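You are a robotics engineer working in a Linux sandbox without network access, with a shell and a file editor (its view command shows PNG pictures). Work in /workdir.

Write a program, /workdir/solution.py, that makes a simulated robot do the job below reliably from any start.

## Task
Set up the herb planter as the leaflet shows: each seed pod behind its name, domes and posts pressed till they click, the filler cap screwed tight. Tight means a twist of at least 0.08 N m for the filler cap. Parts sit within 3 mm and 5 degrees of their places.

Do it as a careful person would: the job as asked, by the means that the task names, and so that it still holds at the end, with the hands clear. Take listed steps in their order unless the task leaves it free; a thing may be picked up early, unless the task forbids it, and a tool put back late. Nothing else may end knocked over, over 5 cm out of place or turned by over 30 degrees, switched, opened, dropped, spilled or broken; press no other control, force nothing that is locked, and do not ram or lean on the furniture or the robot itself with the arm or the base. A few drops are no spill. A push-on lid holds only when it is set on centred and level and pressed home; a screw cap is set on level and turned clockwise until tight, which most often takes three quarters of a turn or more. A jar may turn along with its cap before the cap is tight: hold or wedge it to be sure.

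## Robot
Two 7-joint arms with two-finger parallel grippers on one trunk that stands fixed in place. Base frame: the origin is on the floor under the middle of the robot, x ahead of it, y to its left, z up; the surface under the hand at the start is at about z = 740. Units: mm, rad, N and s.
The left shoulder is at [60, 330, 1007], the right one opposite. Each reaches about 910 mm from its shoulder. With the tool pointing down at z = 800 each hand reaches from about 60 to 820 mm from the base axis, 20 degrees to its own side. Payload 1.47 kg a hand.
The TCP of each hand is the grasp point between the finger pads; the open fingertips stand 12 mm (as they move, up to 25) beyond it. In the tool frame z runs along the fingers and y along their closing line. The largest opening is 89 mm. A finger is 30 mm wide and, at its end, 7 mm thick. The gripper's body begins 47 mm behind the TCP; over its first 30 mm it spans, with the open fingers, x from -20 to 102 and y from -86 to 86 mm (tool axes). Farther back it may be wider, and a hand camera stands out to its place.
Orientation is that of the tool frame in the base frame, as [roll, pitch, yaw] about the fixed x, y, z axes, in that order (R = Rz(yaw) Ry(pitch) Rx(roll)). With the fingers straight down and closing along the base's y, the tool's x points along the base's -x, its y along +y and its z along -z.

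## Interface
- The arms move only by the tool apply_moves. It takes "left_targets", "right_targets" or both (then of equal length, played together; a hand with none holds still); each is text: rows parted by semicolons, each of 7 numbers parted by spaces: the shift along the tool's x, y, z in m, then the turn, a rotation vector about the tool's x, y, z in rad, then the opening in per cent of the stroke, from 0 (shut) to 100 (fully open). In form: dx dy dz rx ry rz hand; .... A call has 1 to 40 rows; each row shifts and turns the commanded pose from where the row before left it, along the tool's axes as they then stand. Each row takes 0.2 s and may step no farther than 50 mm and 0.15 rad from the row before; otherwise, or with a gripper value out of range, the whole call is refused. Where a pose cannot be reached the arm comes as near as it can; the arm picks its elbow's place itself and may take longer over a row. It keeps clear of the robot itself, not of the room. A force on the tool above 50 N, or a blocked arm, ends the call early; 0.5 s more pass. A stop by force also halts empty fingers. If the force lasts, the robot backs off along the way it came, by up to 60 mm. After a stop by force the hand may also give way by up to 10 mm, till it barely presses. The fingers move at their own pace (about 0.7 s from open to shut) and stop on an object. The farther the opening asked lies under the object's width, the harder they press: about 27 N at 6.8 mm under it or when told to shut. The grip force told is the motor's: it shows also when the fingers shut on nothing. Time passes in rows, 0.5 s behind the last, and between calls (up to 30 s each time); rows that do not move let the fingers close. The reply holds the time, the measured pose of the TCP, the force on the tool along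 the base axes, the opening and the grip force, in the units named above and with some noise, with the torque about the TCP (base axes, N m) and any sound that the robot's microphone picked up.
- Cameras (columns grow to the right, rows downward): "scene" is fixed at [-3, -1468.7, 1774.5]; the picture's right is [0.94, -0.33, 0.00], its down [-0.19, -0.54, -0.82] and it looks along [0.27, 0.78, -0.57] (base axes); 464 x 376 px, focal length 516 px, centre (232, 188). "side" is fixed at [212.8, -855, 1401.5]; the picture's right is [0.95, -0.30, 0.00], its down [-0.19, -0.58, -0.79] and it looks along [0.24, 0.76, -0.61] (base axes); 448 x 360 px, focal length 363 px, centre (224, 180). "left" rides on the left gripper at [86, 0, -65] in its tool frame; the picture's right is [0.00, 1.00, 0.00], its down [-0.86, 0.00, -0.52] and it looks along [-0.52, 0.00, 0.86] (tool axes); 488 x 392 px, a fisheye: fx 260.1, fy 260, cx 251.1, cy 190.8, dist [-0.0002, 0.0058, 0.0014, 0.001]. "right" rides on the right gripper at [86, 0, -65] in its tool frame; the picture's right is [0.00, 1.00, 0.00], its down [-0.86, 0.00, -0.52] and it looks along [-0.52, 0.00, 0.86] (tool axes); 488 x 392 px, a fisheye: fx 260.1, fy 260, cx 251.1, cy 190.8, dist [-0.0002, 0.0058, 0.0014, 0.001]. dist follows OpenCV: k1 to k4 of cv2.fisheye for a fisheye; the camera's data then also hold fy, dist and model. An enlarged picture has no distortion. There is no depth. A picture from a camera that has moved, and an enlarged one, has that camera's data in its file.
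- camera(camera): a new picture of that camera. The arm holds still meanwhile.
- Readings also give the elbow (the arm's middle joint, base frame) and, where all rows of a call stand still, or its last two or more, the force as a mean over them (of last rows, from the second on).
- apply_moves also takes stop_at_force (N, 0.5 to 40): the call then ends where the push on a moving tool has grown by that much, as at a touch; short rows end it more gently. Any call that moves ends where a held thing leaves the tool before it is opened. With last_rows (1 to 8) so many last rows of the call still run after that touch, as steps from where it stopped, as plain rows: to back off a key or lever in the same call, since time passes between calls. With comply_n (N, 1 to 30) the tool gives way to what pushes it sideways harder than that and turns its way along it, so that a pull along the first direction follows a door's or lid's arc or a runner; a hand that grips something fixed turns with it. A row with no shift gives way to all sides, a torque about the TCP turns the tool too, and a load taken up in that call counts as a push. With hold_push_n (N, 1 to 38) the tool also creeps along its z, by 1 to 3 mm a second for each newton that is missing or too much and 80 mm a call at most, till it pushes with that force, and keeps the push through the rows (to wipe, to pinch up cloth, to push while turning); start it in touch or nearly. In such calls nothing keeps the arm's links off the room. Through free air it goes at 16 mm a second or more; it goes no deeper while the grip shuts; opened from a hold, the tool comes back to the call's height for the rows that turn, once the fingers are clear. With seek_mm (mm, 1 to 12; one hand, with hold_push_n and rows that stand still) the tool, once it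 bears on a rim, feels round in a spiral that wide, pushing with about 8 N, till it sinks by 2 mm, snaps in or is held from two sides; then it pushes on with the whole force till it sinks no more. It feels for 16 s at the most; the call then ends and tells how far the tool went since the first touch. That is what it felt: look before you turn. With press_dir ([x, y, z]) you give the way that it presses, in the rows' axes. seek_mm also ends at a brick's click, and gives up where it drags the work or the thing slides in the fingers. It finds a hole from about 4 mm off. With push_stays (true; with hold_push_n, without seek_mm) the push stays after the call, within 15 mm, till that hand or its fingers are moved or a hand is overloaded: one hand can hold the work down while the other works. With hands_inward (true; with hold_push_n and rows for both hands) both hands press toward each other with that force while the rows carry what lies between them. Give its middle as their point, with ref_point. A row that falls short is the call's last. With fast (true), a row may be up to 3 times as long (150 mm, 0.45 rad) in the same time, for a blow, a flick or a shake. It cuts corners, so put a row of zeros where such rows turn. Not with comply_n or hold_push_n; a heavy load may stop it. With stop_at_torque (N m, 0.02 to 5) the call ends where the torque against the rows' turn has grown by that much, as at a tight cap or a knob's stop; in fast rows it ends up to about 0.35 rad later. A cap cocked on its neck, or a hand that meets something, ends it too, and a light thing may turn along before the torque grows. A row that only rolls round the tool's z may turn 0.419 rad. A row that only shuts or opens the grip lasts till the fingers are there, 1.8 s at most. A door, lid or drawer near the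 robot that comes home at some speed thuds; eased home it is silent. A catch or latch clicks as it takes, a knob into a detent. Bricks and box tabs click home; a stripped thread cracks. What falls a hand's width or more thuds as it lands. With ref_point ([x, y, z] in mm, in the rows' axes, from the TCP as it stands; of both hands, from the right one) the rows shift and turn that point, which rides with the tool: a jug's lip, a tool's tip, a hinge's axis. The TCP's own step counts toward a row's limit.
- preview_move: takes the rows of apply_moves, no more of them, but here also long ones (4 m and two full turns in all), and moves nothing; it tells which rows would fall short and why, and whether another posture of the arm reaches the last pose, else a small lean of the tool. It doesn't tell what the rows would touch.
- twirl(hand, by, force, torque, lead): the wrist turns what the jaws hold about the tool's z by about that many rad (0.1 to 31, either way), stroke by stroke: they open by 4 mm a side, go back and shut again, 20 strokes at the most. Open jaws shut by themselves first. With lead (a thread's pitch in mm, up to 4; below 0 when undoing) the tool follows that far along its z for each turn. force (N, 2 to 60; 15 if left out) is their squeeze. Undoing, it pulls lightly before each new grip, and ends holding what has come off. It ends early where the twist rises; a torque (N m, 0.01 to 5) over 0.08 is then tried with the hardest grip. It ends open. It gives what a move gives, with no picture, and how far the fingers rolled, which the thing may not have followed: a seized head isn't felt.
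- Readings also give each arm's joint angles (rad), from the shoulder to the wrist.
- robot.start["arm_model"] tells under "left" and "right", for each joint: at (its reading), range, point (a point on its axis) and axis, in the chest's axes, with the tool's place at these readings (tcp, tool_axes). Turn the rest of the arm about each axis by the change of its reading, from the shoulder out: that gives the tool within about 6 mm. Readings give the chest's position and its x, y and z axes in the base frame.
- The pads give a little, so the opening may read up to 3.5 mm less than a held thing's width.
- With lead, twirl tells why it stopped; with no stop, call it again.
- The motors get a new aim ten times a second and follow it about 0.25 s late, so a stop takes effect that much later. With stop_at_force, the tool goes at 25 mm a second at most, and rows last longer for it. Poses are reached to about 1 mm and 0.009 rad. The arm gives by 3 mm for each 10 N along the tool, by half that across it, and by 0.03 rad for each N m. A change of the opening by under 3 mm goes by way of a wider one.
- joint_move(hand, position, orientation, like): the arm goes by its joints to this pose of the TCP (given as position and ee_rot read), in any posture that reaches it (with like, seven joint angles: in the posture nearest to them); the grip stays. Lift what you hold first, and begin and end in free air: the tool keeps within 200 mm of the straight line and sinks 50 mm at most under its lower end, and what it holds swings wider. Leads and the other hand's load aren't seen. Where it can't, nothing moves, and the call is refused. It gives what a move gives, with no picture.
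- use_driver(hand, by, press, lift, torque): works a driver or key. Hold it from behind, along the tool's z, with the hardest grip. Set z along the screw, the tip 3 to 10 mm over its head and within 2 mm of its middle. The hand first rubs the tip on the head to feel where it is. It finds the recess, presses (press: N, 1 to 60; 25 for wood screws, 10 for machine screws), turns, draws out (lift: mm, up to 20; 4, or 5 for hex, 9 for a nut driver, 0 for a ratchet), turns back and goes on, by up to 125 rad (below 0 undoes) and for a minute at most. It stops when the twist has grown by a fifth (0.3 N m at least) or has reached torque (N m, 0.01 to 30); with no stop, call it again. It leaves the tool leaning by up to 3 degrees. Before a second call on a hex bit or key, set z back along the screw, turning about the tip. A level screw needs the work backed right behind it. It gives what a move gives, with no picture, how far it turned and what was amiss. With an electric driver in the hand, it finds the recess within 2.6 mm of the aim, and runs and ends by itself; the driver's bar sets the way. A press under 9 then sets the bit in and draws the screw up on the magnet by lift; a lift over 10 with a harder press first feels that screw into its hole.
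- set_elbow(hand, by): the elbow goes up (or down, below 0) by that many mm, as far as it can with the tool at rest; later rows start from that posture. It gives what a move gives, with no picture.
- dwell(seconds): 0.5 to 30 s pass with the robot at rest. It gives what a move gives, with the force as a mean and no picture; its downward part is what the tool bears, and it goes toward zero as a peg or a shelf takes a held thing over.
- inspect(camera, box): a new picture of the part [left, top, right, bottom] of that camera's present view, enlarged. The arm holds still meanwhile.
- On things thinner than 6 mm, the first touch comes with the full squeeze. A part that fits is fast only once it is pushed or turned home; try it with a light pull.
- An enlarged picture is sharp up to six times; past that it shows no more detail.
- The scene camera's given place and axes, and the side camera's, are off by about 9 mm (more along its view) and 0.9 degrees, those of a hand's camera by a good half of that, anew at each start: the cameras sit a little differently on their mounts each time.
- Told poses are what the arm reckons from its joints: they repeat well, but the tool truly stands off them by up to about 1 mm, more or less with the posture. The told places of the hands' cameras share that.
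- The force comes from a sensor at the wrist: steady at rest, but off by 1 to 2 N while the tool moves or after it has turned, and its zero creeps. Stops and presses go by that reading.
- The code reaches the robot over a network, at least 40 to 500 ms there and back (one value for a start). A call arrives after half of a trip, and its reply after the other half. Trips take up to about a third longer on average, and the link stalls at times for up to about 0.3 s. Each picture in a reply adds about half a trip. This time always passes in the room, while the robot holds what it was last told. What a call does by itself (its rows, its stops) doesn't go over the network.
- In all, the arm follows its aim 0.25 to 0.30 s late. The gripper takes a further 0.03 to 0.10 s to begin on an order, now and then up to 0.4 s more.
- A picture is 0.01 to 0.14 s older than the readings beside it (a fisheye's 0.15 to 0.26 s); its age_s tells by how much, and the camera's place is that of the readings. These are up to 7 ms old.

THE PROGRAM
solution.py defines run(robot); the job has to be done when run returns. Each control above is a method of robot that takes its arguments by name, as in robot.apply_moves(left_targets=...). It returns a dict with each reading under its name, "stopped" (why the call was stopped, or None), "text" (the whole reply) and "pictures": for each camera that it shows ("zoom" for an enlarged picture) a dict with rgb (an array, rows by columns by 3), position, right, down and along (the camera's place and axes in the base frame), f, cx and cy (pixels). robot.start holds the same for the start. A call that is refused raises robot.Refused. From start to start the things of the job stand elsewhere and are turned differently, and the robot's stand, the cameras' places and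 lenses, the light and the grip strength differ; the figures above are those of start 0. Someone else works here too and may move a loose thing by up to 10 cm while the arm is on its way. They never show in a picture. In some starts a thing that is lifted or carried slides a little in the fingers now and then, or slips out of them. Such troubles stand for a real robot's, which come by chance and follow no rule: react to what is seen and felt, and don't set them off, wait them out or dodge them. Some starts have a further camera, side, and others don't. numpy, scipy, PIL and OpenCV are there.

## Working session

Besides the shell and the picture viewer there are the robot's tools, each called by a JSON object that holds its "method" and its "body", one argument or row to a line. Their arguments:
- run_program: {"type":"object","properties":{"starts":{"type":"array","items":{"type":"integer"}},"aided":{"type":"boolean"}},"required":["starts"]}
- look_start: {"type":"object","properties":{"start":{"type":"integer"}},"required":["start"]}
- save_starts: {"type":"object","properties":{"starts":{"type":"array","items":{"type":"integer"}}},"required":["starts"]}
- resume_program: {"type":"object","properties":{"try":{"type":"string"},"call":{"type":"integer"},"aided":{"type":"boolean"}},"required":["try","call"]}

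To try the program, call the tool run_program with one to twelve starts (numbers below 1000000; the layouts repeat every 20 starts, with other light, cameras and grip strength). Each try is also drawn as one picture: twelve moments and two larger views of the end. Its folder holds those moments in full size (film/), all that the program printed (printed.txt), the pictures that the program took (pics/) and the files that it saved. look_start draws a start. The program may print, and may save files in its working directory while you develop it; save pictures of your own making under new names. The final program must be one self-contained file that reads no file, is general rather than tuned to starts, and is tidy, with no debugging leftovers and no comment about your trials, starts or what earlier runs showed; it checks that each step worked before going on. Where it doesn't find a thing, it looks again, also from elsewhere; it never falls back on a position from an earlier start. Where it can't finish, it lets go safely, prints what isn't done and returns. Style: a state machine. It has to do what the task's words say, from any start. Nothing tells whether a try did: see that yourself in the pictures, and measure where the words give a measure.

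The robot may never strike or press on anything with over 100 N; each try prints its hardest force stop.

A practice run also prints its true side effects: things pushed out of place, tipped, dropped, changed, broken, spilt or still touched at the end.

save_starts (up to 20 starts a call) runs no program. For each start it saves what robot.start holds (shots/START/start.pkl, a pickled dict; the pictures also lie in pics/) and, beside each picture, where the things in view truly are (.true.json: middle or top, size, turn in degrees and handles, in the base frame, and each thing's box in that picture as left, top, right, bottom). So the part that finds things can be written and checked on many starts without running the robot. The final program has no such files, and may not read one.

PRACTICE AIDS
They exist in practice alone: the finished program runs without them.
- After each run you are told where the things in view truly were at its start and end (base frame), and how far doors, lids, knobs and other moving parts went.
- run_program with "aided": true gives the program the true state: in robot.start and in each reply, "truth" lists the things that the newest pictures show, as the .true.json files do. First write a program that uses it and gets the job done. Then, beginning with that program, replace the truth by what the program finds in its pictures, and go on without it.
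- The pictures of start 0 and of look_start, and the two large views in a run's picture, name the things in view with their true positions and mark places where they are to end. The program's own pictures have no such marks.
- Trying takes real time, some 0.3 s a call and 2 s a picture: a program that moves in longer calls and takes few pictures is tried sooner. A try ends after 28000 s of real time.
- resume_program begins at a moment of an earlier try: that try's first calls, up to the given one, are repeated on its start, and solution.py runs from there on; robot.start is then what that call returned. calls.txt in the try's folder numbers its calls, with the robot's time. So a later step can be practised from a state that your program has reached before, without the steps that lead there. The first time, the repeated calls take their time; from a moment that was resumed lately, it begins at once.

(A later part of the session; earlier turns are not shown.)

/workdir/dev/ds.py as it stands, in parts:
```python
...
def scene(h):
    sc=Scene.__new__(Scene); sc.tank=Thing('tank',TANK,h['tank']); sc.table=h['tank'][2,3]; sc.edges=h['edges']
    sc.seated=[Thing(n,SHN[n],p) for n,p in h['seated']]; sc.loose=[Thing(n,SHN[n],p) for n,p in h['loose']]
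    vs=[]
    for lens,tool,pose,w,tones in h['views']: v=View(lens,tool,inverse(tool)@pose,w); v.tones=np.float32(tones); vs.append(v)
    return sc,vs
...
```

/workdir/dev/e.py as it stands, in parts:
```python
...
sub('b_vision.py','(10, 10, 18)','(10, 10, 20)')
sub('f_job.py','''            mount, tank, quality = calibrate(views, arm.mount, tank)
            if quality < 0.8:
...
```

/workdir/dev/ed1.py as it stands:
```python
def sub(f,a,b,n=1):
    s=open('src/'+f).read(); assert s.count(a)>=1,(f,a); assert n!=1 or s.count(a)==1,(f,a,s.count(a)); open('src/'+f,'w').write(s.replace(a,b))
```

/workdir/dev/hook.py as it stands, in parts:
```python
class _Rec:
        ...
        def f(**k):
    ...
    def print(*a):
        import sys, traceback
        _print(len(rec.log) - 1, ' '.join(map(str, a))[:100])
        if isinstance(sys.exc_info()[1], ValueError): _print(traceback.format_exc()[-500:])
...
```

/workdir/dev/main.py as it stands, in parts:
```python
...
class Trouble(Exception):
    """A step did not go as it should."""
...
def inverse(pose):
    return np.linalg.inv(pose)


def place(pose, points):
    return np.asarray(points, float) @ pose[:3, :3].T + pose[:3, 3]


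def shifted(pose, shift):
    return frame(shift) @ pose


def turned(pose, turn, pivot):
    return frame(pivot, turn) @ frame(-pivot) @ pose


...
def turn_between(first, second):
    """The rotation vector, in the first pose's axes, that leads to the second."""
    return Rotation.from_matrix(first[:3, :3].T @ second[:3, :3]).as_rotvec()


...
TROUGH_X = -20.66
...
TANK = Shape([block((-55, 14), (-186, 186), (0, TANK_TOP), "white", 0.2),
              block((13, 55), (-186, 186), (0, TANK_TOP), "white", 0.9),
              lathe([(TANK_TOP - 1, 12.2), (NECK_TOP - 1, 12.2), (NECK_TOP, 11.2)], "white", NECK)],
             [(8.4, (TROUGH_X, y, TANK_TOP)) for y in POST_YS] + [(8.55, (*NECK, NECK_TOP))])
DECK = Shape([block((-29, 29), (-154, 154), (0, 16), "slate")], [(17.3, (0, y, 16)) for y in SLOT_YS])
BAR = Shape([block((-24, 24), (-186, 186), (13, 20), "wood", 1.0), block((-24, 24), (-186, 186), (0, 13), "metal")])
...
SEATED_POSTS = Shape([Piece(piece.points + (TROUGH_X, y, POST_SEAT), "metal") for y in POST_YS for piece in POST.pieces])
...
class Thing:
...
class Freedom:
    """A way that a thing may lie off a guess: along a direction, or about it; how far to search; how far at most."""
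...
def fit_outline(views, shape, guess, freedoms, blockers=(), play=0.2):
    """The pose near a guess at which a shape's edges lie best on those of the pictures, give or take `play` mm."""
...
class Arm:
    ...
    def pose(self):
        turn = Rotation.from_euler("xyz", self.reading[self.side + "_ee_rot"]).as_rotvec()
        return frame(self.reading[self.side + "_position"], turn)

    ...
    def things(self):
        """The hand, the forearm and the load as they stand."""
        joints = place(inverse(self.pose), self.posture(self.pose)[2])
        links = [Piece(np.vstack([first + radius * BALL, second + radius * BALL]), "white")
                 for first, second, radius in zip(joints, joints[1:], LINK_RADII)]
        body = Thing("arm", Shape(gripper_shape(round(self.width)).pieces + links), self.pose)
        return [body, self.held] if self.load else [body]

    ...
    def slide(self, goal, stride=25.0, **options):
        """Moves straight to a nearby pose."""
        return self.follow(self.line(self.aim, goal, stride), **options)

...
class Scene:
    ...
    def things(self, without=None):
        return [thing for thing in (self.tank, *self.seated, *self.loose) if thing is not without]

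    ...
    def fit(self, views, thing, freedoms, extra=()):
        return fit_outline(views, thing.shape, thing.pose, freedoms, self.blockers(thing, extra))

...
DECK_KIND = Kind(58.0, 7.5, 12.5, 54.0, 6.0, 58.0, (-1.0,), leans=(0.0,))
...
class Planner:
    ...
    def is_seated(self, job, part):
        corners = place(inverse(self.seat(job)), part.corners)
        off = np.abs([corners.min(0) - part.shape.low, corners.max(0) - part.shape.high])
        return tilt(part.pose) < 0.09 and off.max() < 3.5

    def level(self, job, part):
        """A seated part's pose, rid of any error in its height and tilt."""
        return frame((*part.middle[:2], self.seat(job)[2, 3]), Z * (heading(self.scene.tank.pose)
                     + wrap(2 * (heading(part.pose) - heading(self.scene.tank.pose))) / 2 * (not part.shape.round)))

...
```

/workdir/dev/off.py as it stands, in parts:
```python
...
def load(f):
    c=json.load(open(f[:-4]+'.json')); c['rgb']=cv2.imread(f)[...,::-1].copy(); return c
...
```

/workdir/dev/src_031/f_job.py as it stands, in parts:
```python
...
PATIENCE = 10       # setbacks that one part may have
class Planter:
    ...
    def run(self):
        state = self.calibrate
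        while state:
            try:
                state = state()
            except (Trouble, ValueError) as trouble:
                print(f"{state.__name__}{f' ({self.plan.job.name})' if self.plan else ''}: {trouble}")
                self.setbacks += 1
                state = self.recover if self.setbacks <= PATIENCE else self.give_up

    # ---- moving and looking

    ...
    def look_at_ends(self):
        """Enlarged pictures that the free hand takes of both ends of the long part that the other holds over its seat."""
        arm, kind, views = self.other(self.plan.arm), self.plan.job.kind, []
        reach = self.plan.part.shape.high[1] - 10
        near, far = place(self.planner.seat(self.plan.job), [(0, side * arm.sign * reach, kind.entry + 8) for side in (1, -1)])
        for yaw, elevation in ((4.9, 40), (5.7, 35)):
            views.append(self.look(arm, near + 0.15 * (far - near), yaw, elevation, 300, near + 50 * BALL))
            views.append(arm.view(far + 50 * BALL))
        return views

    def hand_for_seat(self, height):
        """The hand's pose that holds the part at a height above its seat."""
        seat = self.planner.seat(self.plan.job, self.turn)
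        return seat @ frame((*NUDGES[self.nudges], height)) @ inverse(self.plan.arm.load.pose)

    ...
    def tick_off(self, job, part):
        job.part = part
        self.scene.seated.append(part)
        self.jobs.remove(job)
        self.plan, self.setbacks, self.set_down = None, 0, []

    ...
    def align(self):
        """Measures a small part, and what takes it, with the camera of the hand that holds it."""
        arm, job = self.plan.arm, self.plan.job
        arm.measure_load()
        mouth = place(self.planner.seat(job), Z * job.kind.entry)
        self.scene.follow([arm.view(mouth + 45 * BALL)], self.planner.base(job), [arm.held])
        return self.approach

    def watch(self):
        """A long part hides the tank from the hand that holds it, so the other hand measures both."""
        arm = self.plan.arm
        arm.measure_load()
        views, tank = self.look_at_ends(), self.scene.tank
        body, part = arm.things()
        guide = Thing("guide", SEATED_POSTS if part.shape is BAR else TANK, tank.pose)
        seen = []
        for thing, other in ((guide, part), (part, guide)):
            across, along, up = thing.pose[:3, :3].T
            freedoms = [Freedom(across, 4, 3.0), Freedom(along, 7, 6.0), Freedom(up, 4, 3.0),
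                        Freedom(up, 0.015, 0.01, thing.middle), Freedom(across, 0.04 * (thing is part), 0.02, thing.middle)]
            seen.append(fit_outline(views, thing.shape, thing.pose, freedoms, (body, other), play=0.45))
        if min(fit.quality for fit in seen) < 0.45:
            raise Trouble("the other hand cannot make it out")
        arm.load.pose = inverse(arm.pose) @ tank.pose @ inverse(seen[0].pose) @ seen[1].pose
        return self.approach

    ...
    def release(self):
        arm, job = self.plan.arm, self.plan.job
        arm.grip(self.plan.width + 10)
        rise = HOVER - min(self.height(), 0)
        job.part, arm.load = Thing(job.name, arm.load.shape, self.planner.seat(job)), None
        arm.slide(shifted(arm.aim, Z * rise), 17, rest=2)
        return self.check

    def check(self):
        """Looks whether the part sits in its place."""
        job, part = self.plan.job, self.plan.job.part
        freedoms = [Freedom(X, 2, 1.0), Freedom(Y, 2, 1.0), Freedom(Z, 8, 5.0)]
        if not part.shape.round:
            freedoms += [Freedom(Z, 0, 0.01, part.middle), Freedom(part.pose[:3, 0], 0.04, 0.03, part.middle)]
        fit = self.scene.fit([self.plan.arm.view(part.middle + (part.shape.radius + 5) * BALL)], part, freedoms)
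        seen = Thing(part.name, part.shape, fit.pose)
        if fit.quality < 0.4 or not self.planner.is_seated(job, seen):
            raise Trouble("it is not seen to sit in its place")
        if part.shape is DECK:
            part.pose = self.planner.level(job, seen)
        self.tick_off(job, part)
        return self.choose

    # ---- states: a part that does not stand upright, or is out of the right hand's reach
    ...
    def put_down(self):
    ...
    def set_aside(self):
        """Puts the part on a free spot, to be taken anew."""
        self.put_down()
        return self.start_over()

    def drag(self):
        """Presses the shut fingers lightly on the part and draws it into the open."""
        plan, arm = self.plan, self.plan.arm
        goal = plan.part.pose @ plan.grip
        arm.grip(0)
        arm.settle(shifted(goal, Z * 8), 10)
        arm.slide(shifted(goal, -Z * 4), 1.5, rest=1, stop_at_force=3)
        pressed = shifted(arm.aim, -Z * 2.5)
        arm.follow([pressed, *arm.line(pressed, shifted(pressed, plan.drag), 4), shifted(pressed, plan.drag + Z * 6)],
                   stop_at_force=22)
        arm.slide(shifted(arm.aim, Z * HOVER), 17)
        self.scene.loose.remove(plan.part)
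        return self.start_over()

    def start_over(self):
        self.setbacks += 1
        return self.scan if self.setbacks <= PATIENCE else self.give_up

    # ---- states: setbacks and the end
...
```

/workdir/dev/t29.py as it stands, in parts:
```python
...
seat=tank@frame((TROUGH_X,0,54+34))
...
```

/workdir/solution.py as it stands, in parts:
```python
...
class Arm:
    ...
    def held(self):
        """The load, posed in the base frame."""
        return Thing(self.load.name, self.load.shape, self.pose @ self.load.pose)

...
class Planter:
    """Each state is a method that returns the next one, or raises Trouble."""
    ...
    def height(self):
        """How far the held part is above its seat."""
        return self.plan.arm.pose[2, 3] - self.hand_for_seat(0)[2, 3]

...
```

View /workdir/dev/v.png

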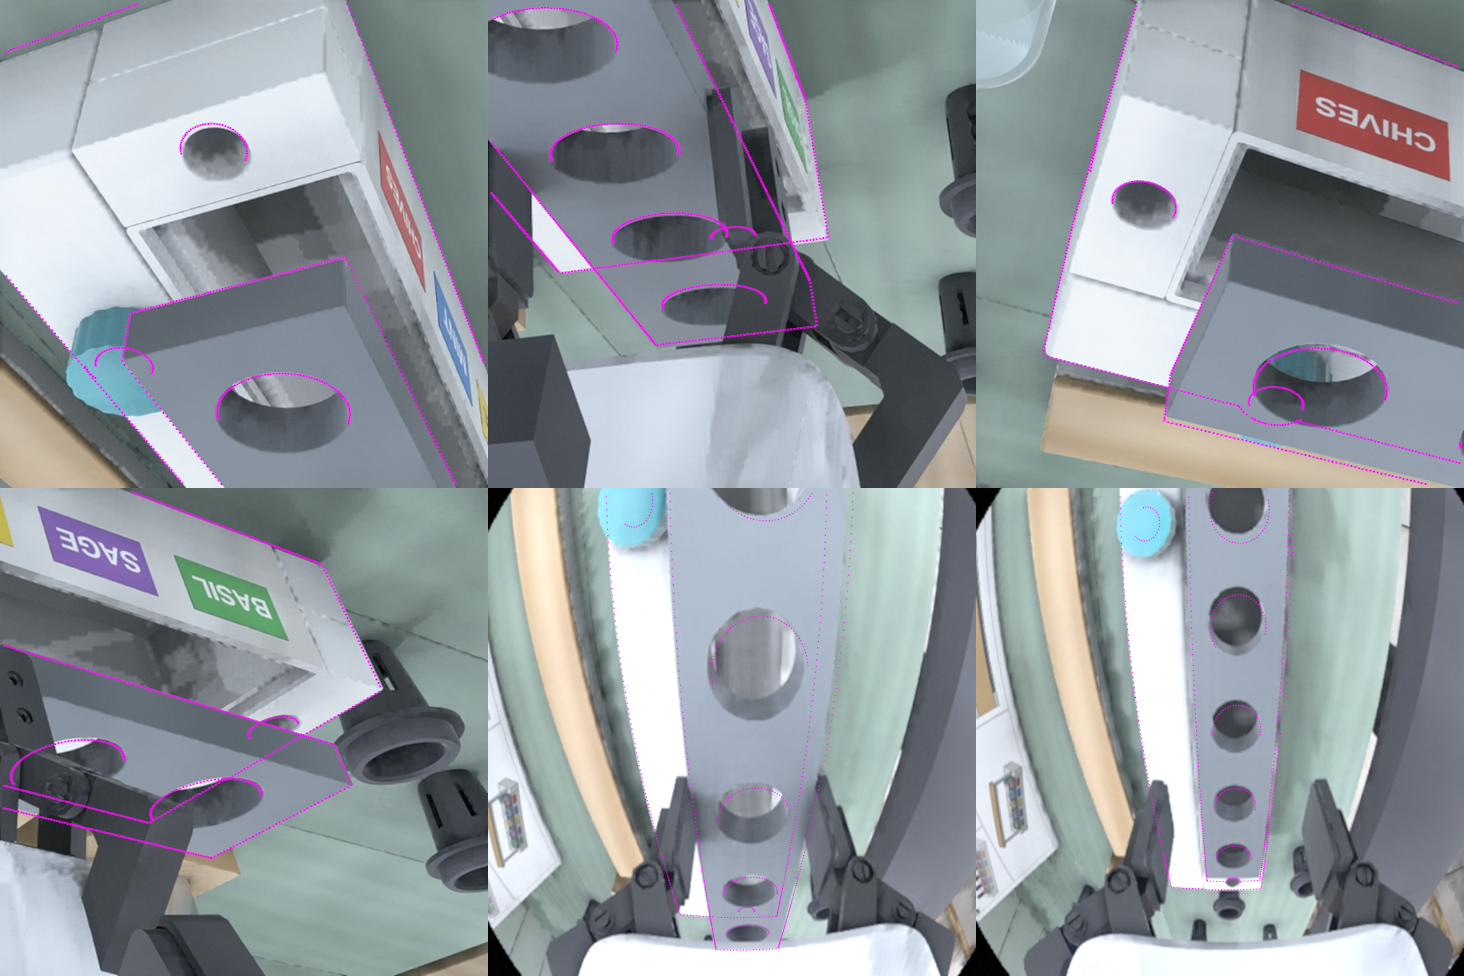

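```bash
cd /workdir/dev; sed -n '1,/^V=\[view(R,Rr/p' t29.py > t30.py; cat >> t30.py <<'E'
guide=Thing('g',TANK,tank)
good=part.pose.copy()
def gauge(p,rounds,up_=4):
    part=Thing('deck',DECK,p); out=[]
    for _ in range(rounds):
        across,along,up=part.pose[:3,:3].T
        fr=[Freedom(across,4,3.),Freedom(along,7,6.),Freedom(up,up_,3.),Freedom(up,.015,.01,part.middle),Freedom(across,.04,.02,part.middle)]
        g=fit_outline(V,DECK,part.pose,fr,(body,guide),play=.45); part.pose=g.pose
        out.append('q %.2f d %s t %.0f'%(g.quality,(g.pose[:3,3]-seat[:3,3]).round(1),1000*turn_between(seat,g.pose)[0]))
    return out
print('from play 4',gauge(f.pose,3))
rng=np.random.default_rng(0)
for i in range(14):
    d=rng.normal(size=3)*(0.5,4,3); t=rng.normal()*.02
    p=turned(shifted(good,d),X*t,good[:3,3]); print(d.round(1),'%.0f'%(1000*t),gauge(p,2))
E
export OMP_NUM_THREADS=1; time python t30.py
```

```text
right [6, 9, 11, 14] [ 400.29 -115.53  740.14] 0.9107142857142857
left [23, 26, 29, 31] [ 402.28 -115.12  740.75] 0.8370535714285714
hand [ 2.04 -0.56 29.89]
load 1 q 0.36 [ 0.32  0.3  -0.16] [  4.25  -0.04 -14.44]
load 4 q 0.38 [ 0.34 -6.25  5.52] [-25.18  -0.03  -3.87]
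from play 4 ['q 0.82 d [-0.6  0.4 -1.1] t -5', 'q 0.82 d [-0.6  0.5 -1.2] t -4', 'q 0.82 d [-0.6  0.5 -1.2] t -4']
[ 0.1 -0.5  1.9] 2 ['q 0.82 d [-0.5  0.5 -1.2] t -5', 'q 0.83 d [-0.6  0.5 -1.3] t -4']
[-0.3  1.4  3.9] 19 ['q 0.82 d [-0.6  0.5 -1.1] t -4', 'q 0.82 d [-0.6  0.5 -1.3] t -4']
[-0.4 -5.1 -1.9] 1 ['q 0.82 d [-0.5  0.5 -1.3] t -5', 'q 0.82 d [-0.6  0.5 -1.2] t -4']
[-1.2 -0.9 -3.7] -15 ['q 0.82 d [-0.5  0.5 -1.3] t -5', 'q 0.82 d [-0.6  0.5 -1.3] t -4']
[-0.3 -1.3  1.2] 21 ['q 0.82 d [-0.5  0.5 -1.2] t -4', 'q 0.82 d [-0.6  0.5 -1.2] t -4']
[-0.1  5.5 -2. ] 7 ['q 0.82 d [-0.5  0.6 -1.3] t -4', 'q 0.82 d [-0.6  0.5 -1.3] t -4']
[ 0.5  0.4 -2.2] -18 ['q 0.82 d [-0.5  0.5 -1.3] t -5', 'q 0.83 d [-0.6  0.5 -1.3] t -4']
[-0.2  0.9 -3. ] -4 ['q 0.81 d [-0.4  0.6 -1.4] t -4', 'q 0.83 d [-0.5  0.5 -1.3] t -4']
[-0.1  2.2  0.6] 7 ['q 0.82 d [-0.5  0.5 -1.2] t -5', 'q 0.82 d [-0.6  0.5 -1.2] t -4']
[-0.3 -0.5  2.4] 30 ['q 0.82 d [-0.6  0.5 -1.2] t -4', 'q 0.82 d [-0.6  0.5 -1.3] t -4']
[-0.6  6.1  4. ] 16 ['q 0.82 d [-0.6  0.5 -1.2] t -4', 'q 0.82 d [-0.6  0.5 -1.3] t -4']
[ 0.1 -1.3  4.4] 39 ['q 0.77 d [-0.5  0.5 -0.9] t 1', 'q 0.82 d [-0.6  0.5 -1.2] t -4']
[0.9 5.3 1.1] -24 ['q 0.82 d [-0.5  0.5 -1.3] t -5', 'q 0.82 d [-0.6  0.5 -1.2] t -4']
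[-0.   2.6 -3.9] 8 ['q 0.82 d [-0.4  0.6 -1.4] t -4', 'q 0.83 d [-0.6  0.5 -1.2] t -4']
real	0m13.240s
user	0m13.286s
sys	0m0.232s
```

```bash
cd /workdir/dev; sed -n '1,/^V=\[view(R,Rr/p' t29.py > t30.py; cat >> t30.py <<'E'
def gauge(p,rounds,blk):
    th=Thing('t',TANK,p); out=[]
    for _ in range(rounds):
        across,along,up=th.pose[:3,:3].T
        fr=[Freedom(across,4,3.),Freedom(along,7,6.),Freedom(up,4,3.),Freedom(up,.015,.01,th.middle),Freedom(across,0,.02,th.middle)]
        g=fit_outline(V,TANK,th.pose,fr,(body,blk),play=.45); th.pose=g.pose
        out.append('q %.2f d %s t %s'%(g.quality,(place(g.pose,(TROUGH_X,0,88))-place(tank,(TROUGH_X,0,88))).round(1),(1000*turn_between(tank,g.pose)).round(0)))
    return out
rng=np.random.default_rng(0)
for i in range(16):
    d=rng.normal(size=3)*(1,1,.7); t=rng.normal()*.003
    p=turned(shifted(tank,d),Z*t,tank[:3,3]); print(d.round(1),'%.0f'%(1000*t),gauge(p,2,part if i%2 else Thing('d',DECK,f.pose)))
E
export OMP_NUM_THREADS=1; time python t30.py
```

```text
right [6, 9, 11, 14] [ 400.29 -115.53  740.14] 0.9107142857142857
left [23, 26, 29, 31] [ 402.28 -115.12  740.75] 0.8370535714285714
hand [ 2.04 -0.56 29.89]
load 1 q 0.36 [ 0.32  0.3  -0.16] [  4.25  -0.04 -14.44]
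load 4 q 0.38 [ 0.34 -6.25  5.52] [-25.18  -0.03  -3.87]
[ 0.1 -0.1  0.4] 0 ['q 0.76 d [-1.1 -0.1 -2.3] t [4. 0. 3.]', 'q 0.76 d [-1.1 -0.1 -2.4] t [5. 0. 3.]']
[-0.5  0.4  0.9] 3 ['q 0.76 d [-1.1 -0.1 -2.3] t [5. 0. 3.]', 'q 0.75 d [-1.1 -0.1 -2.4] t [5. 0. 3.]']
[-0.7 -1.3 -0.4] 0 ['q 0.76 d [-1.1 -0.1 -2.3] t [4. 0. 3.]', 'q 0.76 d [-1.1 -0.1 -2.4] t [5. 0. 3.]']
[-2.3 -0.2 -0.9] -2 ['q 0.75 d [-1.1 -0.1 -2.3] t [4. 0. 3.]', 'q 0.75 d [-1.1 -0.1 -2.4] t [5. 0. 3.]']
[-0.5 -0.3  0.3] 3 ['q 0.76 d [-1.1 -0.1 -2.3] t [4. 0. 3.]', 'q 0.76 d [-1.1 -0.1 -2.4] t [5. 0. 3.]']
[-0.1  1.4 -0.5] 1 ['q 0.75 d [-1.1 -0.1 -2.3] t [5. 0. 3.]', 'q 0.75 d [-1.1 -0.1 -2.4] t [5. 0. 3.]']
[ 0.9  0.1 -0.5] -3 ['q 0.77 d [-1.1 -0.1 -2.3] t [4. 0. 3.]', 'q 0.76 d [-1.1 -0.1 -2.4] t [5. 0. 3.]']
[-0.5  0.2 -0.7] -1 ['q 0.75 d [-1.1 -0.1 -2.3] t [5. 0. 3.]', 'q 0.75 d [-1.1 -0.1 -2.4] t [5. 0. 3.]']
[-0.2  0.5  0.2] 1 ['q 0.76 d [-1.1 -0.1 -2.3] t [4. 0. 3.]', 'q 0.76 d [-1.1 -0.1 -2.4] t [5. 0. 3.]']
[-0.7 -0.1  0.5] 4 ['q 0.76 d [-1.1 -0.1 -2.3] t [5. 0. 3.]', 'q 0.75 d [-1.1 -0.1 -2.4] t [5. 0. 3.]']
[-1.3  1.5  0.9] 2 ['q 0.77 d [-1.1 -0.1 -2.3] t [4. 0. 3.]', 'q 0.76 d [-1.1 -0.1 -2.4] t [5. 0. 3.]']
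[ 0.3 -0.3  1. ] 6 ['q 0.76 d [-1.1 -0.1 -2.3] t [5. 0. 3.]', 'q 0.75 d [-1.1 -0.1 -2.4] t [5. 0. 3.]']
[1.8 1.3 0.3] -4 ['q 0.76 d [-1.1 -0.1 -2.3] t [4. 0. 3.]', 'q 0.76 d [-1.1 -0.1 -2.4] t [5. 0. 3.]']
[-0.   0.7 -0.9] 1 ['q 0.75 d [-1.1 -0.1 -2.4] t [5. 0. 3.]', 'q 0.75 d [-1.1 -0.1 -2.4] t [5. 0. 3.]']
[ 0.4  0.7 -0.8] -2 ['q 0.76 d [-1.1 -0.1 -2.3] t [4. 0. 3.]', 'q 0.76 d [-1.1 -0.1 -2.4] t [5. 0. 3.]']
[-0.4 -1.2  1.2] -1 ['q 0.75 d [-1.1 -0.1 -2.3] t [4. 0. 3.]', 'q 0.75 d [-1.1 -0.1 -2.4] t [5. 0. 3.]']
real	0m12.558s
user	0m12.502s
sys	0m0.168s
```

```bash
cd /workdir/dev; python - <<'E'
from ed1 import sub
sub('f_job.py','''        """Enlarged pictures that the free hand takes of both ends of the long part that the other holds over its seat."""
''','''        """Enlarged pictures that the free hand takes of both ends of a long part, in its seat or just over it."""
''')
sub('f_job.py','''    def hand_for_seat(self, height):
''','''    def gauge(self, part):
        """The pose of a long part near its seat, measured against what takes it."""
        views, tank = self.look_at_ends(), self.scene.tank
        body, guide = self.plan.arm.things()[0], Thing("guide", SEATED_POSTS if part.shape is BAR else TANK, tank.pose)
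        seen = []
        for thing, other in ((guide, part), (part, guide)):
            across, along, up = thing.pose[:3, :3].T
            freedoms = [Freedom(across, 4, 3.0), Freedom(along, 7, 6.0), Freedom(up, 4, 3.0),
                        Freedom(up, 0.015, 0.01, thing.middle), Freedom(across, 0.04 * (thing is part), 0.02, thing.middle)]
            seen.append(fit_outline(views, thing.shape, thing.pose, freedoms, (body, other), play=0.45))
        if min(fit.quality for fit in seen) < 0.45:
            raise Trouble("the other hand cannot make it out")
        return tank.pose @ inverse(seen[0].pose) @ seen[1].pose

    def hand_for_seat(self, height):
''')
s=open('src/f_job.py').read()
a=s.index('        views, tank = self.look_at_ends(), self.scene.tank\n        body, part = arm.things()'); b=s.index('        return self.approach',a)
s=s[:a]+'        arm.load.pose = inverse(arm.pose) @ self.gauge(arm.held)\n'+s[b:]
open('src/f_job.py','w').write(s)
sub('f_job.py','''        arm.slide(shifted(arm.aim, Z * rise), 17, rest=2)
        return self.check
''','''        arm.slide(shifted(arm.aim, Z * rise), 17, rest=2)
        return self.check_deck if job.kind is DECK_KIND else self.check
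''')
sub('f_job.py','''        seen = Thing(part.name, part.shape, fit.pose)
        if fit.quality < 0.4 or not self.planner.is_seated(job, seen):
            raise Trouble("it is not seen to sit in its place")
        if part.shape is DECK:
            part.pose = self.planner.level(job, seen)
        self.tick_off(job, part)
        return self.choose
''','''        if fit.quality < 0.4 or not self.planner.is_seated(job, Thing(part.name, part.shape, fit.pose)):
            raise Trouble("it is not seen to sit in its place")
        self.tick_off(job, part)
        return self.choose

    def check_deck(self):
        """Looks at both ends of the deck. If one rests on the rim, the deck is taken up and set in anew."""
        job = self.plan.job
        seen = Thing(job.name, DECK, self.gauge(job.part))
        if self.planner.is_seated(job, seen):
            self.tick_off(job, Thing(job.name, DECK, self.planner.level(job, seen)))
            return self.choose
        print("The deck is not down in the trough.")
        self.scene.loose.append(seen)
        return self.retry(self.choose)
''')
sub('f_job.py','''        self.put_down()
        return self.start_over()
''','''        self.put_down()
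        return self.retry(self.scan)
''')
sub('f_job.py','''        self.scene.loose.remove(plan.part)
        return self.start_over()

    def start_over(self):
        self.setbacks += 1
        return self.scan if self.setbacks <= PATIENCE else self.give_up
''','''        self.scene.loose.remove(plan.part)
        return self.retry(self.scan)
''')
sub('f_job.py','''                self.setbacks += 1
                state = self.recover if self.setbacks <= PATIENCE else self.give_up

''','''                state = self.retry(self.recover)

    def retry(self, state):
        """The state to go on with after a setback, unless there have been too many."""
        self.setbacks += 1
        return state if self.setbacks <= PATIENCE else self.give_up

''')
E
diff src_031/f_job.py src/f_job.py | head -120; cat mk.sh mki.sh mkf.sh; ls; cat inject*.py 2>/dev/null | head -80
```

```text
28,29c28,33
<                 self.setbacks += 1
<                 state = self.recover if self.setbacks <= PATIENCE else self.give_up
---
>                 state = self.retry(self.recover)
> 
>     def retry(self, state):
>         """The state to go on with after a setback, unless there have been too many."""
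>         self.setbacks += 1
>         return state if self.setbacks <= PATIENCE else self.give_up
82c86
<         """Enlarged pictures that the free hand takes of both ends of the long part that the other holds over its seat."""
---
>         """Enlarged pictures that the free hand takes of both ends of a long part, in its seat or just over it."""
90a95,108
>     def gauge(self, part):
>         """The pose of a long part near its seat, measured against what takes it."""
>         views, tank = self.look_at_ends(), self.scene.tank
>         body, guide = self.plan.arm.things()[0], Thing("guide", SEATED_POSTS if part.shape is BAR else TANK, tank.pose)
>         seen = []
>         for thing, other in ((guide, part), (part, guide)):
>             across, along, up = thing.pose[:3, :3].T
>             freedoms = [Freedom(across, 4, 3.0), Freedom(along, 7, 6.0), Freedom(up, 4, 3.0),
>                         Freedom(up, 0.015, 0.01, thing.middle), Freedom(across, 0.04 * (thing is part), 0.02, thing.middle)]
>             seen.append(fit_outline(views, thing.shape, thing.pose, freedoms, (body, other), play=0.45))
>         if min(fit.quality for fit in seen) < 0.45:
>             raise Trouble("the other hand cannot make it out")
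>         return tank.pose @ inverse(seen[0].pose) @ seen[1].pose
> 
262,273c280
<         views, tank = self.look_at_ends(), self.scene.tank
<         body, part = arm.things()
<         guide = Thing("guide", SEATED_POSTS if part.shape is BAR else TANK, tank.pose)
<         seen = []
<         for thing, other in ((guide, part), (part, guide)):
<             across, along, up = thing.pose[:3, :3].T
<             freedoms = [Freedom(across, 4, 3.0), Freedom(along, 7, 6.0), Freedom(up, 4, 3.0),
<                         Freedom(up, 0.015, 0.01, thing.middle), Freedom(across, 0.04 * (thing is part), 0.02, thing.middle)]
<             seen.append(fit_outline(views, thing.shape, thing.pose, freedoms, (body, other), play=0.45))
<         if min(fit.quality for fit in seen) < 0.45:
<             raise Trouble("the other hand cannot make it out")
<         arm.load.pose = inverse(arm.pose) @ tank.pose @ inverse(seen[0].pose) @ seen[1].pose
---
>         arm.load.pose = inverse(arm.pose) @ self.gauge(arm.held)
354c361
<         return self.check
---
>         return self.check_deck if job.kind is DECK_KIND else self.check
363,364c370
<         seen = Thing(part.name, part.shape, fit.pose)
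<         if fit.quality < 0.4 or not self.planner.is_seated(job, seen):
---
>         if fit.quality < 0.4 or not self.planner.is_seated(job, Thing(part.name, part.shape, fit.pose)):
366,367d371
<         if part.shape is DECK:
<             part.pose = self.planner.level(job, seen)
370a375,385
>     def check_deck(self):
>         """Looks at both ends of the deck. If one rests on the rim, the deck is taken up and set in anew."""
>         job = self.plan.job
>         seen = Thing(job.name, DECK, self.gauge(job.part))
>         if self.planner.is_seated(job, seen):
>             self.tick_off(job, Thing(job.name, DECK, self.planner.level(job, seen)))
>             return self.choose
>         print("The deck is not down in the trough.")
>         self.scene.loose.append(seen)
>         return self.retry(self.choose)
> 
412c427
<         return self.start_over()
---
>         return self.retry(self.scan)
426,430c441
<         return self.start_over()
< 
<     def start_over(self):
<         self.setbacks += 1
<         return self.scan if self.setbacks <= PATIENCE else self.give_up
---
>         return self.retry(self.scan)
cd /workdir/dev; cat src/*.py hook.py > ../solution.py
if [ -n "$1" ]; then echo "RESUME = ('$1', $2)" >> ../solution.py; else echo "RESUME = None" >> ../solution.py; fi
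python -m py_compile ../solution.py
# mki.sh DROPS [run call]
cd /workdir/dev; (cat src/*.py; echo "DROPS = $1"; cat inject.py hook.py) > ../solution.py
if [ -n "$2" ]; then echo "RESUME = ('$2', $3)" >> ../solution.py; else echo "RESUME = None" >> ../solution.py; fi
python -m py_compile ../solution.py
cd /workdir/dev; cat src/*.py > ../solution.py
python -m py_compile ../solution.py
a.log
allfits.py
b.log
base.py
cal007.pkl
cal007b.pkl
cal_new_0.pkl
cal_new_16.pkl
cal_old_0.pkl
cal_old_16.pkl
calls.py
calsets.pkl
cl.py
col.py
dR.pkl
dk.py
ds.py
e.py
ed1.py
ends.py
f.py
final_020.py
final_029.py
fw.py
geo0.py
grip.py
h1.pkl
h1.py
h2.py
hook.py
ik.py
ik2.py
inject.py
j.py
jj.py
keep.pkl
m1.pkl
m2.pkl
main.py
mk.sh
mkf.sh
mki.sh
off.py
off101.py
post_test.py
prof2.py
q.py
r1.py
r2.py
r3.py
r4.py
replay.py
s1.py
s2.py
s3.py
sc0.py
scenes.pkl
sh.py
sheet.py
sheet_left0.png
sheet_left1.png
sheet_right0.png
sheet_right1.png
sheet_scene0.png
sheet_scene1.png
show.py
sp.py
src
src_025
src_027
src_029
src_031
src_old1
src_old2
src_old3
src_old4
st.py
sw.py
t1.py
t10.py
t11.py
t12.py
t13.py
t14.py
t15.py
t16.py
t17.py
t18.py
t19.py
t2.py
t20.py
t21.py
t22.py
t23.py
t24.py
t25.py
t26.py
t27.py
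t28.py
t29.py
t3.py
t30.py
t4.py
t5.py
t6.py
t7.py
t8.py
t9.py
tankfit.py
tankfit2.py
tankfit3.py
tools.py
tr.py
tw.py
v.png
v2.png
w0.py
w1.py
w2.py
w3.py
w4.py
w5.py
watch.pkl
x_tank.pkl


# ---- test only: fewer parts, and each is let go once on its way
import numpy as _np
_state = {}
STOCK[:] = [e for n, s, c in STOCK for e in ([(n, s, 2), ('spare ' + n, s, 3)] if c == 5 else [(n, s, c)])]
_list_jobs = list_jobs
def list_jobs(herbs):
    jobs = _list_jobs(herbs); r = _state['rng']
    slots = sorted(r.choice(5, 2, replace=False))
    cap, deck, pots, pods, domes, rest = jobs[0], jobs[1], jobs[2:7], jobs[7:12], jobs[12:17], jobs[17:]
    small = [g[i] for g in (pots, pods, domes) for i in slots]
    _state['todo'] = list(DROPS[_state['seed'] % len(DROPS)])
    t = [x.split()[-1] for x in _state['todo']]
    return ([cap] if 'cap' in t else []) + [deck] + \
        [j for j in small if {'pot': {'pot', 'pod', 'dome'}, 'pod': {'pod'}, 'dome': {'dome'}}[j.name.split()[-1]] & set(t)] + (rest if {'post', 'bar'} & set(t) else [])
_call = Arm.call
def _dropping(self, control, **a):
    key = self.side + '_targets'
    if control == 'apply_moves' and self.load and self.opening == 0 and 'stop_at_force' not in a and _state.get('left'):
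        kind = self.load.name.split()[-1]
        rows = a[key].split('; ')
        if _state['left'] <= len(rows):
            n = _state['left']; _state['left'] = None; _state['todo'].remove(kind); _state['dropped'].append(self.load.name)
            wide = 100 * min((self.width + 6) / STROKE, 1)
            if kind in ('pot', 'pod', 'dome', 'cap') and _state['rng'].random() < TIP:
                rows = rows[:n] + ['0 0 0 0 0.14 0 0'] * 8 + ['0 0 0 0 0 0 %.1f' % wide] * 2
            elif kind in ('deck', 'bar') and _state['rng'].random() < TIP:
                rows = rows[:n] + ['0 0 -0.03 0 0 0 0'] * 2 + ['0 0 0 0.14 0 0 0'] * 8 + ['0 0 0 0 0 0 %.1f' % min(wide + 25, 100)] * 2 + ['0 0 -0.03 0 0 0 %.1f' % min(wide + 25, 100)] * 2
            else:
                rows = [row if k < n - 1 else row.rsplit(' ', 1)[0] + ' %.1f' % wide for k, row in enumerate(rows[:n + 1])]
            _call(self, control, **{key: '; '.join(rows)})
            _call(self, control, **{key: '0 0 0 0 0 0 0'})
            return 'let go at %s' % self.pose[:3, 3].round()
        _state['left'] -= len(rows)
    return _call(self, control, **a)
Arm.call = _dropping
_pick = Planter.pick
def pick(self):
    p = self.plan; kind = p.job.name.split()[-1]
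    fresh = any(_np.linalg.norm(p.part.middle - m) < 4 for m in _state['fresh'])
    _state['left'] = int(_state['rng'].integers(5, 17)) if kind in _state['todo'] and fresh and p.next_grip is None and not p.aside else None
    return _pick(self)
Planter.pick = pick
_tick = Planter.tick_off
def _tick_off(self, job, part):
    _state['left'] = None
    if job.name in _state['dropped']: print('seated', job.name)
    _tick(self, job, part)
Planter.tick_off = _tick_off
_give_up = Planter.give_up
def _skip(self):
    gone = [self.plan.job if self.plan else self.due()[0]]
    keep, self.jobs = self.jobs, gone
    _give_up(self)
    self.jobs = keep
    if not self.scene or any(arm.load for arm in self.arms): return None
    for job in self.jobs:
        if job.base in gone or (job.name == 'lamp bar' and gone[0].name == 'post'): gone.append(job)
    self.jobs = [job for job in self.jobs if job not in gone]; self.setbacks = 0; self.plan = None
    name = gone[0].name
    STOCK[:] = [(n, s, c - (n == name)) for n, s, c in STOCK]
    return self.choose
Planter.give_up = _skip
_choose = Planter.choose
def choose(self):
    _state.setdefault('fresh', [t.middle for t in self.scene.loose])
    for job in self.due() if self.jobs else ():
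        key = 'shove ' + job.name.split()[-1]
        if key in _state['todo']:
            _state['todo'].remove(key); part = self.scene.named(job.name)[0]; tank = self.scene.tank
            gap = _np.abs(place(inverse(tank.pose), part.corners)[:, 0]).min() - 55
            global DRAGS
            keep, DRAGS = DRAGS, (gap - 3, 3 - gap)
            away = part.middle + 200 * part.pose[:3, 0] * _np.sign(part.pose[:3, 0] @ (part.middle - tank.position))
            plans = [p for arm in self.arms for p in self.planner.drags(job, part, arm, 50, away[None]) if p.merit > -_np.inf]; DRAGS = keep
            if plans:
                self.plan = max(plans, key=lambda p: p.merit); print('shove', job.name, part.middle.round(), self.plan.drag.round())
                return self.find
    s = _choose(self)
```

```bash
cd /workdir/dev; cat hook.py; cat > inj_deck.py <<'E'


# ---- test only: the deck's first setting is 3.5 mm off along its length; stop after the second net pot
_st = {}
_watch, _lower, _tick, _gauge = Planter.watch, Planter.lower, Planter.tick_off, Planter.gauge
def watch(self):
    s = _watch(self)
    if self.plan.job.kind is DECK_KIND and 'off' not in _st:
        _st['off'] = True; arm = self.plan.arm
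        arm.load.pose = inverse(arm.pose) @ shifted(arm.held.pose, Y * 3.5 * arm.sign)
    return s
def lower(self):
    s = _lower(self); print('lower', self.plan.job.name, self.plan.arm.side, round(self.height(), 1), s.__name__)
    if self.plan.job.kind is DECK_KIND and 'low' not in _st:
        _st['low'] = True; return self.release
    return s
def gauge(self, part):
    p = _gauge(self, part); seat = self.planner.seat(self.plan.job)
    print('gauge', (place(p, [(0, -154, 0), (0, 154, 0)]) - seat[:3, 3]).round(1).tolist())
    return p
def tick_off(self, job, part):
    _tick(self, job, part); print('seated', job.name)
    if sum(j.name == 'net pot' for j in self.jobs) == 3: self.jobs.clear()
Planter.watch, Planter.lower, Planter.tick_off, Planter.gauge = watch, lower, tick_off, gauge
E
(cat src/*.py inj_deck.py hook.py; echo "RESUME = None") > ../solution.py; python -m py_compile ../solution.py
```

```text
class _Rec:
    def __init__(self, robot, resume):
        import pickle
        self._r = robot; self.Refused = robot.Refused
        self.old = pickle.load(open('/workdir/runs/%s/log.pkl' % resume[0], 'rb'))[:resume[1] + 1] if resume else [('start', {}, robot.start)]
        self.start = self.old[0][2]; self.log = [self.old[0]]
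    def __getattr__(self, name):
        def f(**k):
            if len(self.log) < len(self.old):
                n, a, r = self.old[len(self.log)]
                assert n == name, ('replay mismatch', len(self.log), n, name)
                self.log.append((n, a, r))
                if len(self.log) == len(self.old): print('--- live')
                if isinstance(r, str): raise self.Refused(r)
                return r
            try:
                r = getattr(self._r, name)(**k)
            except self.Refused as e:
                self.log.append((name, k, str(e))); raise
            self.log.append((name, k, r))
            return r
        return f

_run = run
_print = print
def run(robot):
    import pickle, time
    global print
    rec = _Rec(robot, RESUME); t = time.time()
    def print(*a):
        import sys, traceback
        _print(len(rec.log) - 1, ' '.join(map(str, a))[:100])
        if isinstance(sys.exc_info()[1], ValueError): _print(traceback.format_exc()[-500:])
    try:
        _run(rec)
    finally:
        _print('real', round(time.time() - t), 'cpu', round(time.process_time()), 'calls', len(rec.log))
        pickle.dump(rec.log, open('log.pkl', 'wb'))
```

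{"method": "run_program", "body": {
  "starts": [93,81],
  "aided": true
}}

```text
start 93: the program ran to its end; ended at 377 s after 140 calls; force stops 0; side effects: none; picture: runs/033_start93/film.png
truly, at the start (base frame, mm): planter tank middle [402.0, -116.0, 775.0], turned -90.0 degrees; planting deck middle [277.0, -142.0, 748.0], turned -88.0 degrees; net pot middle [281.0, 91.0, 767.0], turned 105.0 degrees; basil seed pod middle [630.0, -370.0, 772.0], turned -76.0 degrees; net pot middle [303.0, 296.0, 767.0], turned -20.0 degrees; sage seed pod middle [549.0, -335.0, 772.0], turned -93.0 degrees; net pot middle [651.0, 209.0, 767.0], turned 159.0 degrees; thyme seed pod middle [560.0, -442.0, 772.0], turned -75.0 degrees; net pot middle [441.0, 273.0, 767.0], turned 165.0 degrees; mint seed pod middle [450.0, -372.0, 772.0], turned -89.0 degrees; net pot middle [385.0, 137.0, 767.0], turned 95.0 degrees; chives seed pod middle [449.0, -480.0, 772.0], turned -56.0 degrees; lamp bar middle [534.0, -106.0, 750.0], turned -86.0 degrees; grow dome middle [269.0, -337.0, 755.0], turned -93.0 degrees; grow dome middle [290.0, -440.0, 755.0], turned -111.0 degrees; grow dome middle [278.0, -554.0, 755.0], turned -85.0 degrees
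truly, at the end (base frame, mm): planter tank middle [401.0, -115.0, 775.0], turned -90.0 degrees; planting deck middle [381.0, -115.0, 802.0], turned -90.0 degrees; net pot middle [382.0, 5.0, 795.0], turned 118.0 degrees; basil seed pod middle [630.0, -370.0, 772.0], turned -76.0 degrees; net pot middle [303.0, 296.0, 767.0], turned -20.0 degrees; sage seed pod middle [549.0, -335.0, 772.0], turned -93.0 degrees; net pot middle [651.0, 209.0, 767.0], turned 159.0 degrees; thyme seed pod middle [560.0, -442.0, 772.0], turned -75.0 degrees; net pot middle [441.0, 273.0, 767.0], turned 165.0 degrees; mint seed pod middle [450.0, -372.0, 772.0], turned -89.0 degrees; net pot middle [382.0, -55.0, 795.0], turned 50.0 degrees; chives seed pod middle [449.0, -480.0, 772.0], turned -56.0 degrees; lamp bar middle [534.0, -106.0, 750.0], turned -86.0 degrees; grow dome middle [269.0, -337.0, 755.0], turned -93.0 degrees; grow dome middle [290.0, -440.0, 755.0], turned -111.0 degrees; grow dome middle [278.0, -554.0, 755.0], turned -85.0 degrees
48 seated filler cap
65 gauge [[-0.1, -153.5, 33.7], [-0.2, 154.5, 33.2]]
67 lower deck left 3.5 nudge
77 gauge [[-0.2, -159.5, 6.5], [1.4, 148.5, -0.2]]
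77 The deck is not down in the trough.
93 gauge [[0.1, -154.5, 33.8], [0.6, 153.5, 34.6]]
95 lower deck right 0.4 release
106 gauge [[-0.1, -154.0, -0.2], [0.9, 154.0, 0.3]]
106 seated deck
119 lower net pot right 9.1 release
122 seated net pot
136 lower net pot left 8.9 release
139 seated net pot
140 The planter is set up.
real 473 cpu 32 calls 141

start 81: the program ran to its end; ended at 408 s after 170 calls; force stops 0; side effects: none; picture: runs/033_start81/film.png
truly, at the start (base frame, mm): planter tank middle [520.0, 39.0, 775.0], turned -94.0 degrees; planting deck middle [391.0, 18.0, 748.0], turned -92.0 degrees; net pot middle [401.0, 259.0, 767.0], turned 44.0 degrees; basil seed pod middle [720.0, -214.0, 772.0], turned -83.0 degrees; net pot middle [400.0, 410.0, 767.0], turned -67.0 degrees; sage seed pod middle [638.0, -230.0, 772.0], turned -109.0 degrees; net pot middle [478.0, 275.0, 767.0], turned -105.0 degrees; thyme seed pod middle [669.0, -327.0, 772.0], turned -67.0 degrees; net pot middle [626.0, 434.0, 767.0], turned 122.0 degrees; mint seed pod middle [653.0, -280.0, 772.0], turned -91.0 degrees; net pot middle [499.0, 397.0, 767.0], turned -121.0 degrees; chives seed pod middle [605.0, -353.0, 772.0], turned -86.0 degrees; lamp bar middle [644.0, -4.0, 750.0], turned 92.0 degrees; grow dome middle [403.0, -194.0, 755.0], turned 83.0 degrees; grow dome middle [406.0, -271.0, 755.0], turned 0.0 degrees; grow dome middle [404.0, -393.0, 755.0], turned -72.0 degrees
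truly, at the end (base frame, mm): planter tank middle [520.0, 39.0, 775.0], turned -94.0 degrees; planting deck middle [499.0, 41.0, 802.0], turned -94.0 degrees; net pot middle [508.0, 160.0, 795.0], turned 57.0 degrees; basil seed pod middle [720.0, -214.0, 772.0], turned -83.0 degrees; net pot middle [408.0, 326.0, 767.0], turned -63.0 degrees; sage seed pod middle [638.0, -230.0, 772.0], turned -109.0 degrees; net pot middle [478.0, 275.0, 767.0], turned -105.0 degrees; thyme seed pod middle [669.0, -327.0, 772.0], turned -67.0 degrees; net pot middle [504.0, 101.0, 795.0], turned 45.0 degrees; mint seed pod middle [653.0, -280.0, 772.0], turned -91.0 degrees; net pot middle [499.0, 397.0, 767.0], turned -121.0 degrees; chives seed pod middle [605.0, -353.0, 772.0], turned -86.0 degrees; lamp bar middle [644.0, -4.0, 750.0], turned 92.0 degrees; grow dome middle [403.0, -194.0, 755.0], turned 83.0 degrees; grow dome middle [406.0, -271.0, 755.0], turned 0.0 degrees; grow dome middle [404.0, -393.0, 755.0], turned -72.0 degrees
49 seated filler cap
64 gauge [[-9.0, -153.4, 33.6], [11.3, 153.9, 34.8]]
66 lower deck right 3.1 nudge
75 gauge [[-10.2, -148.1, 0.0], [10.7, 159.1, 6.8]]
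75 The deck is not down in the trough.
92 gauge [[-9.9, -153.2, 34.0], [11.0, 154.1, 34.1]]
94 lower deck right 0.4 release
103 gauge [[-10.5, -153.1, -0.0], [10.5, 154.1, 0.4]]
103 seated deck
109 pick (net pot): the fingers shut to 0 mm
151 lower net pot left 9.2 release
154 seated net pot
166 lower net pot left 8.8 release
169 seated net pot
170 The planter is set up.
real 540 cpu 62 calls 171
```

```bash
cd /workdir/dev; sh mkf.sh; cp ../solution.py final_034.py; cd ..; awk 'length>130' solution.py | wc -l; grep -n -i -E 'pickle|open\(|truth|RESUME|LAST\b.*=|start [0-9]|trial|debug' solution.py; python -m pyflakes solution.py 2>&1 | head; wc -l solution.py; tail -5 solution.py
```

```text
0
537:            trials = np.array(list(itertools.product(*(np.linspace(-s, s, 2 * n + 1) for s, n in zip(spans, counts)))))
539:            total = np.zeros(len(trials))
542:                column = np.rint(2 * (trials @ effect.T - edges.offsets[0])).astype(int)
544:            amounts += trials[(total * (1 - 0.03 * ((trials / (spans + 1e-9)) ** 2).sum(1))).argmax()]
975:            first, last = (shifted(pose, Z * max(level - pose[2, 3], 0)) for pose in (start, goal))
python3.13: No module named pyflakes
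2040 solution.py
        return None


def run(robot):
    Planter(robot).run()
```

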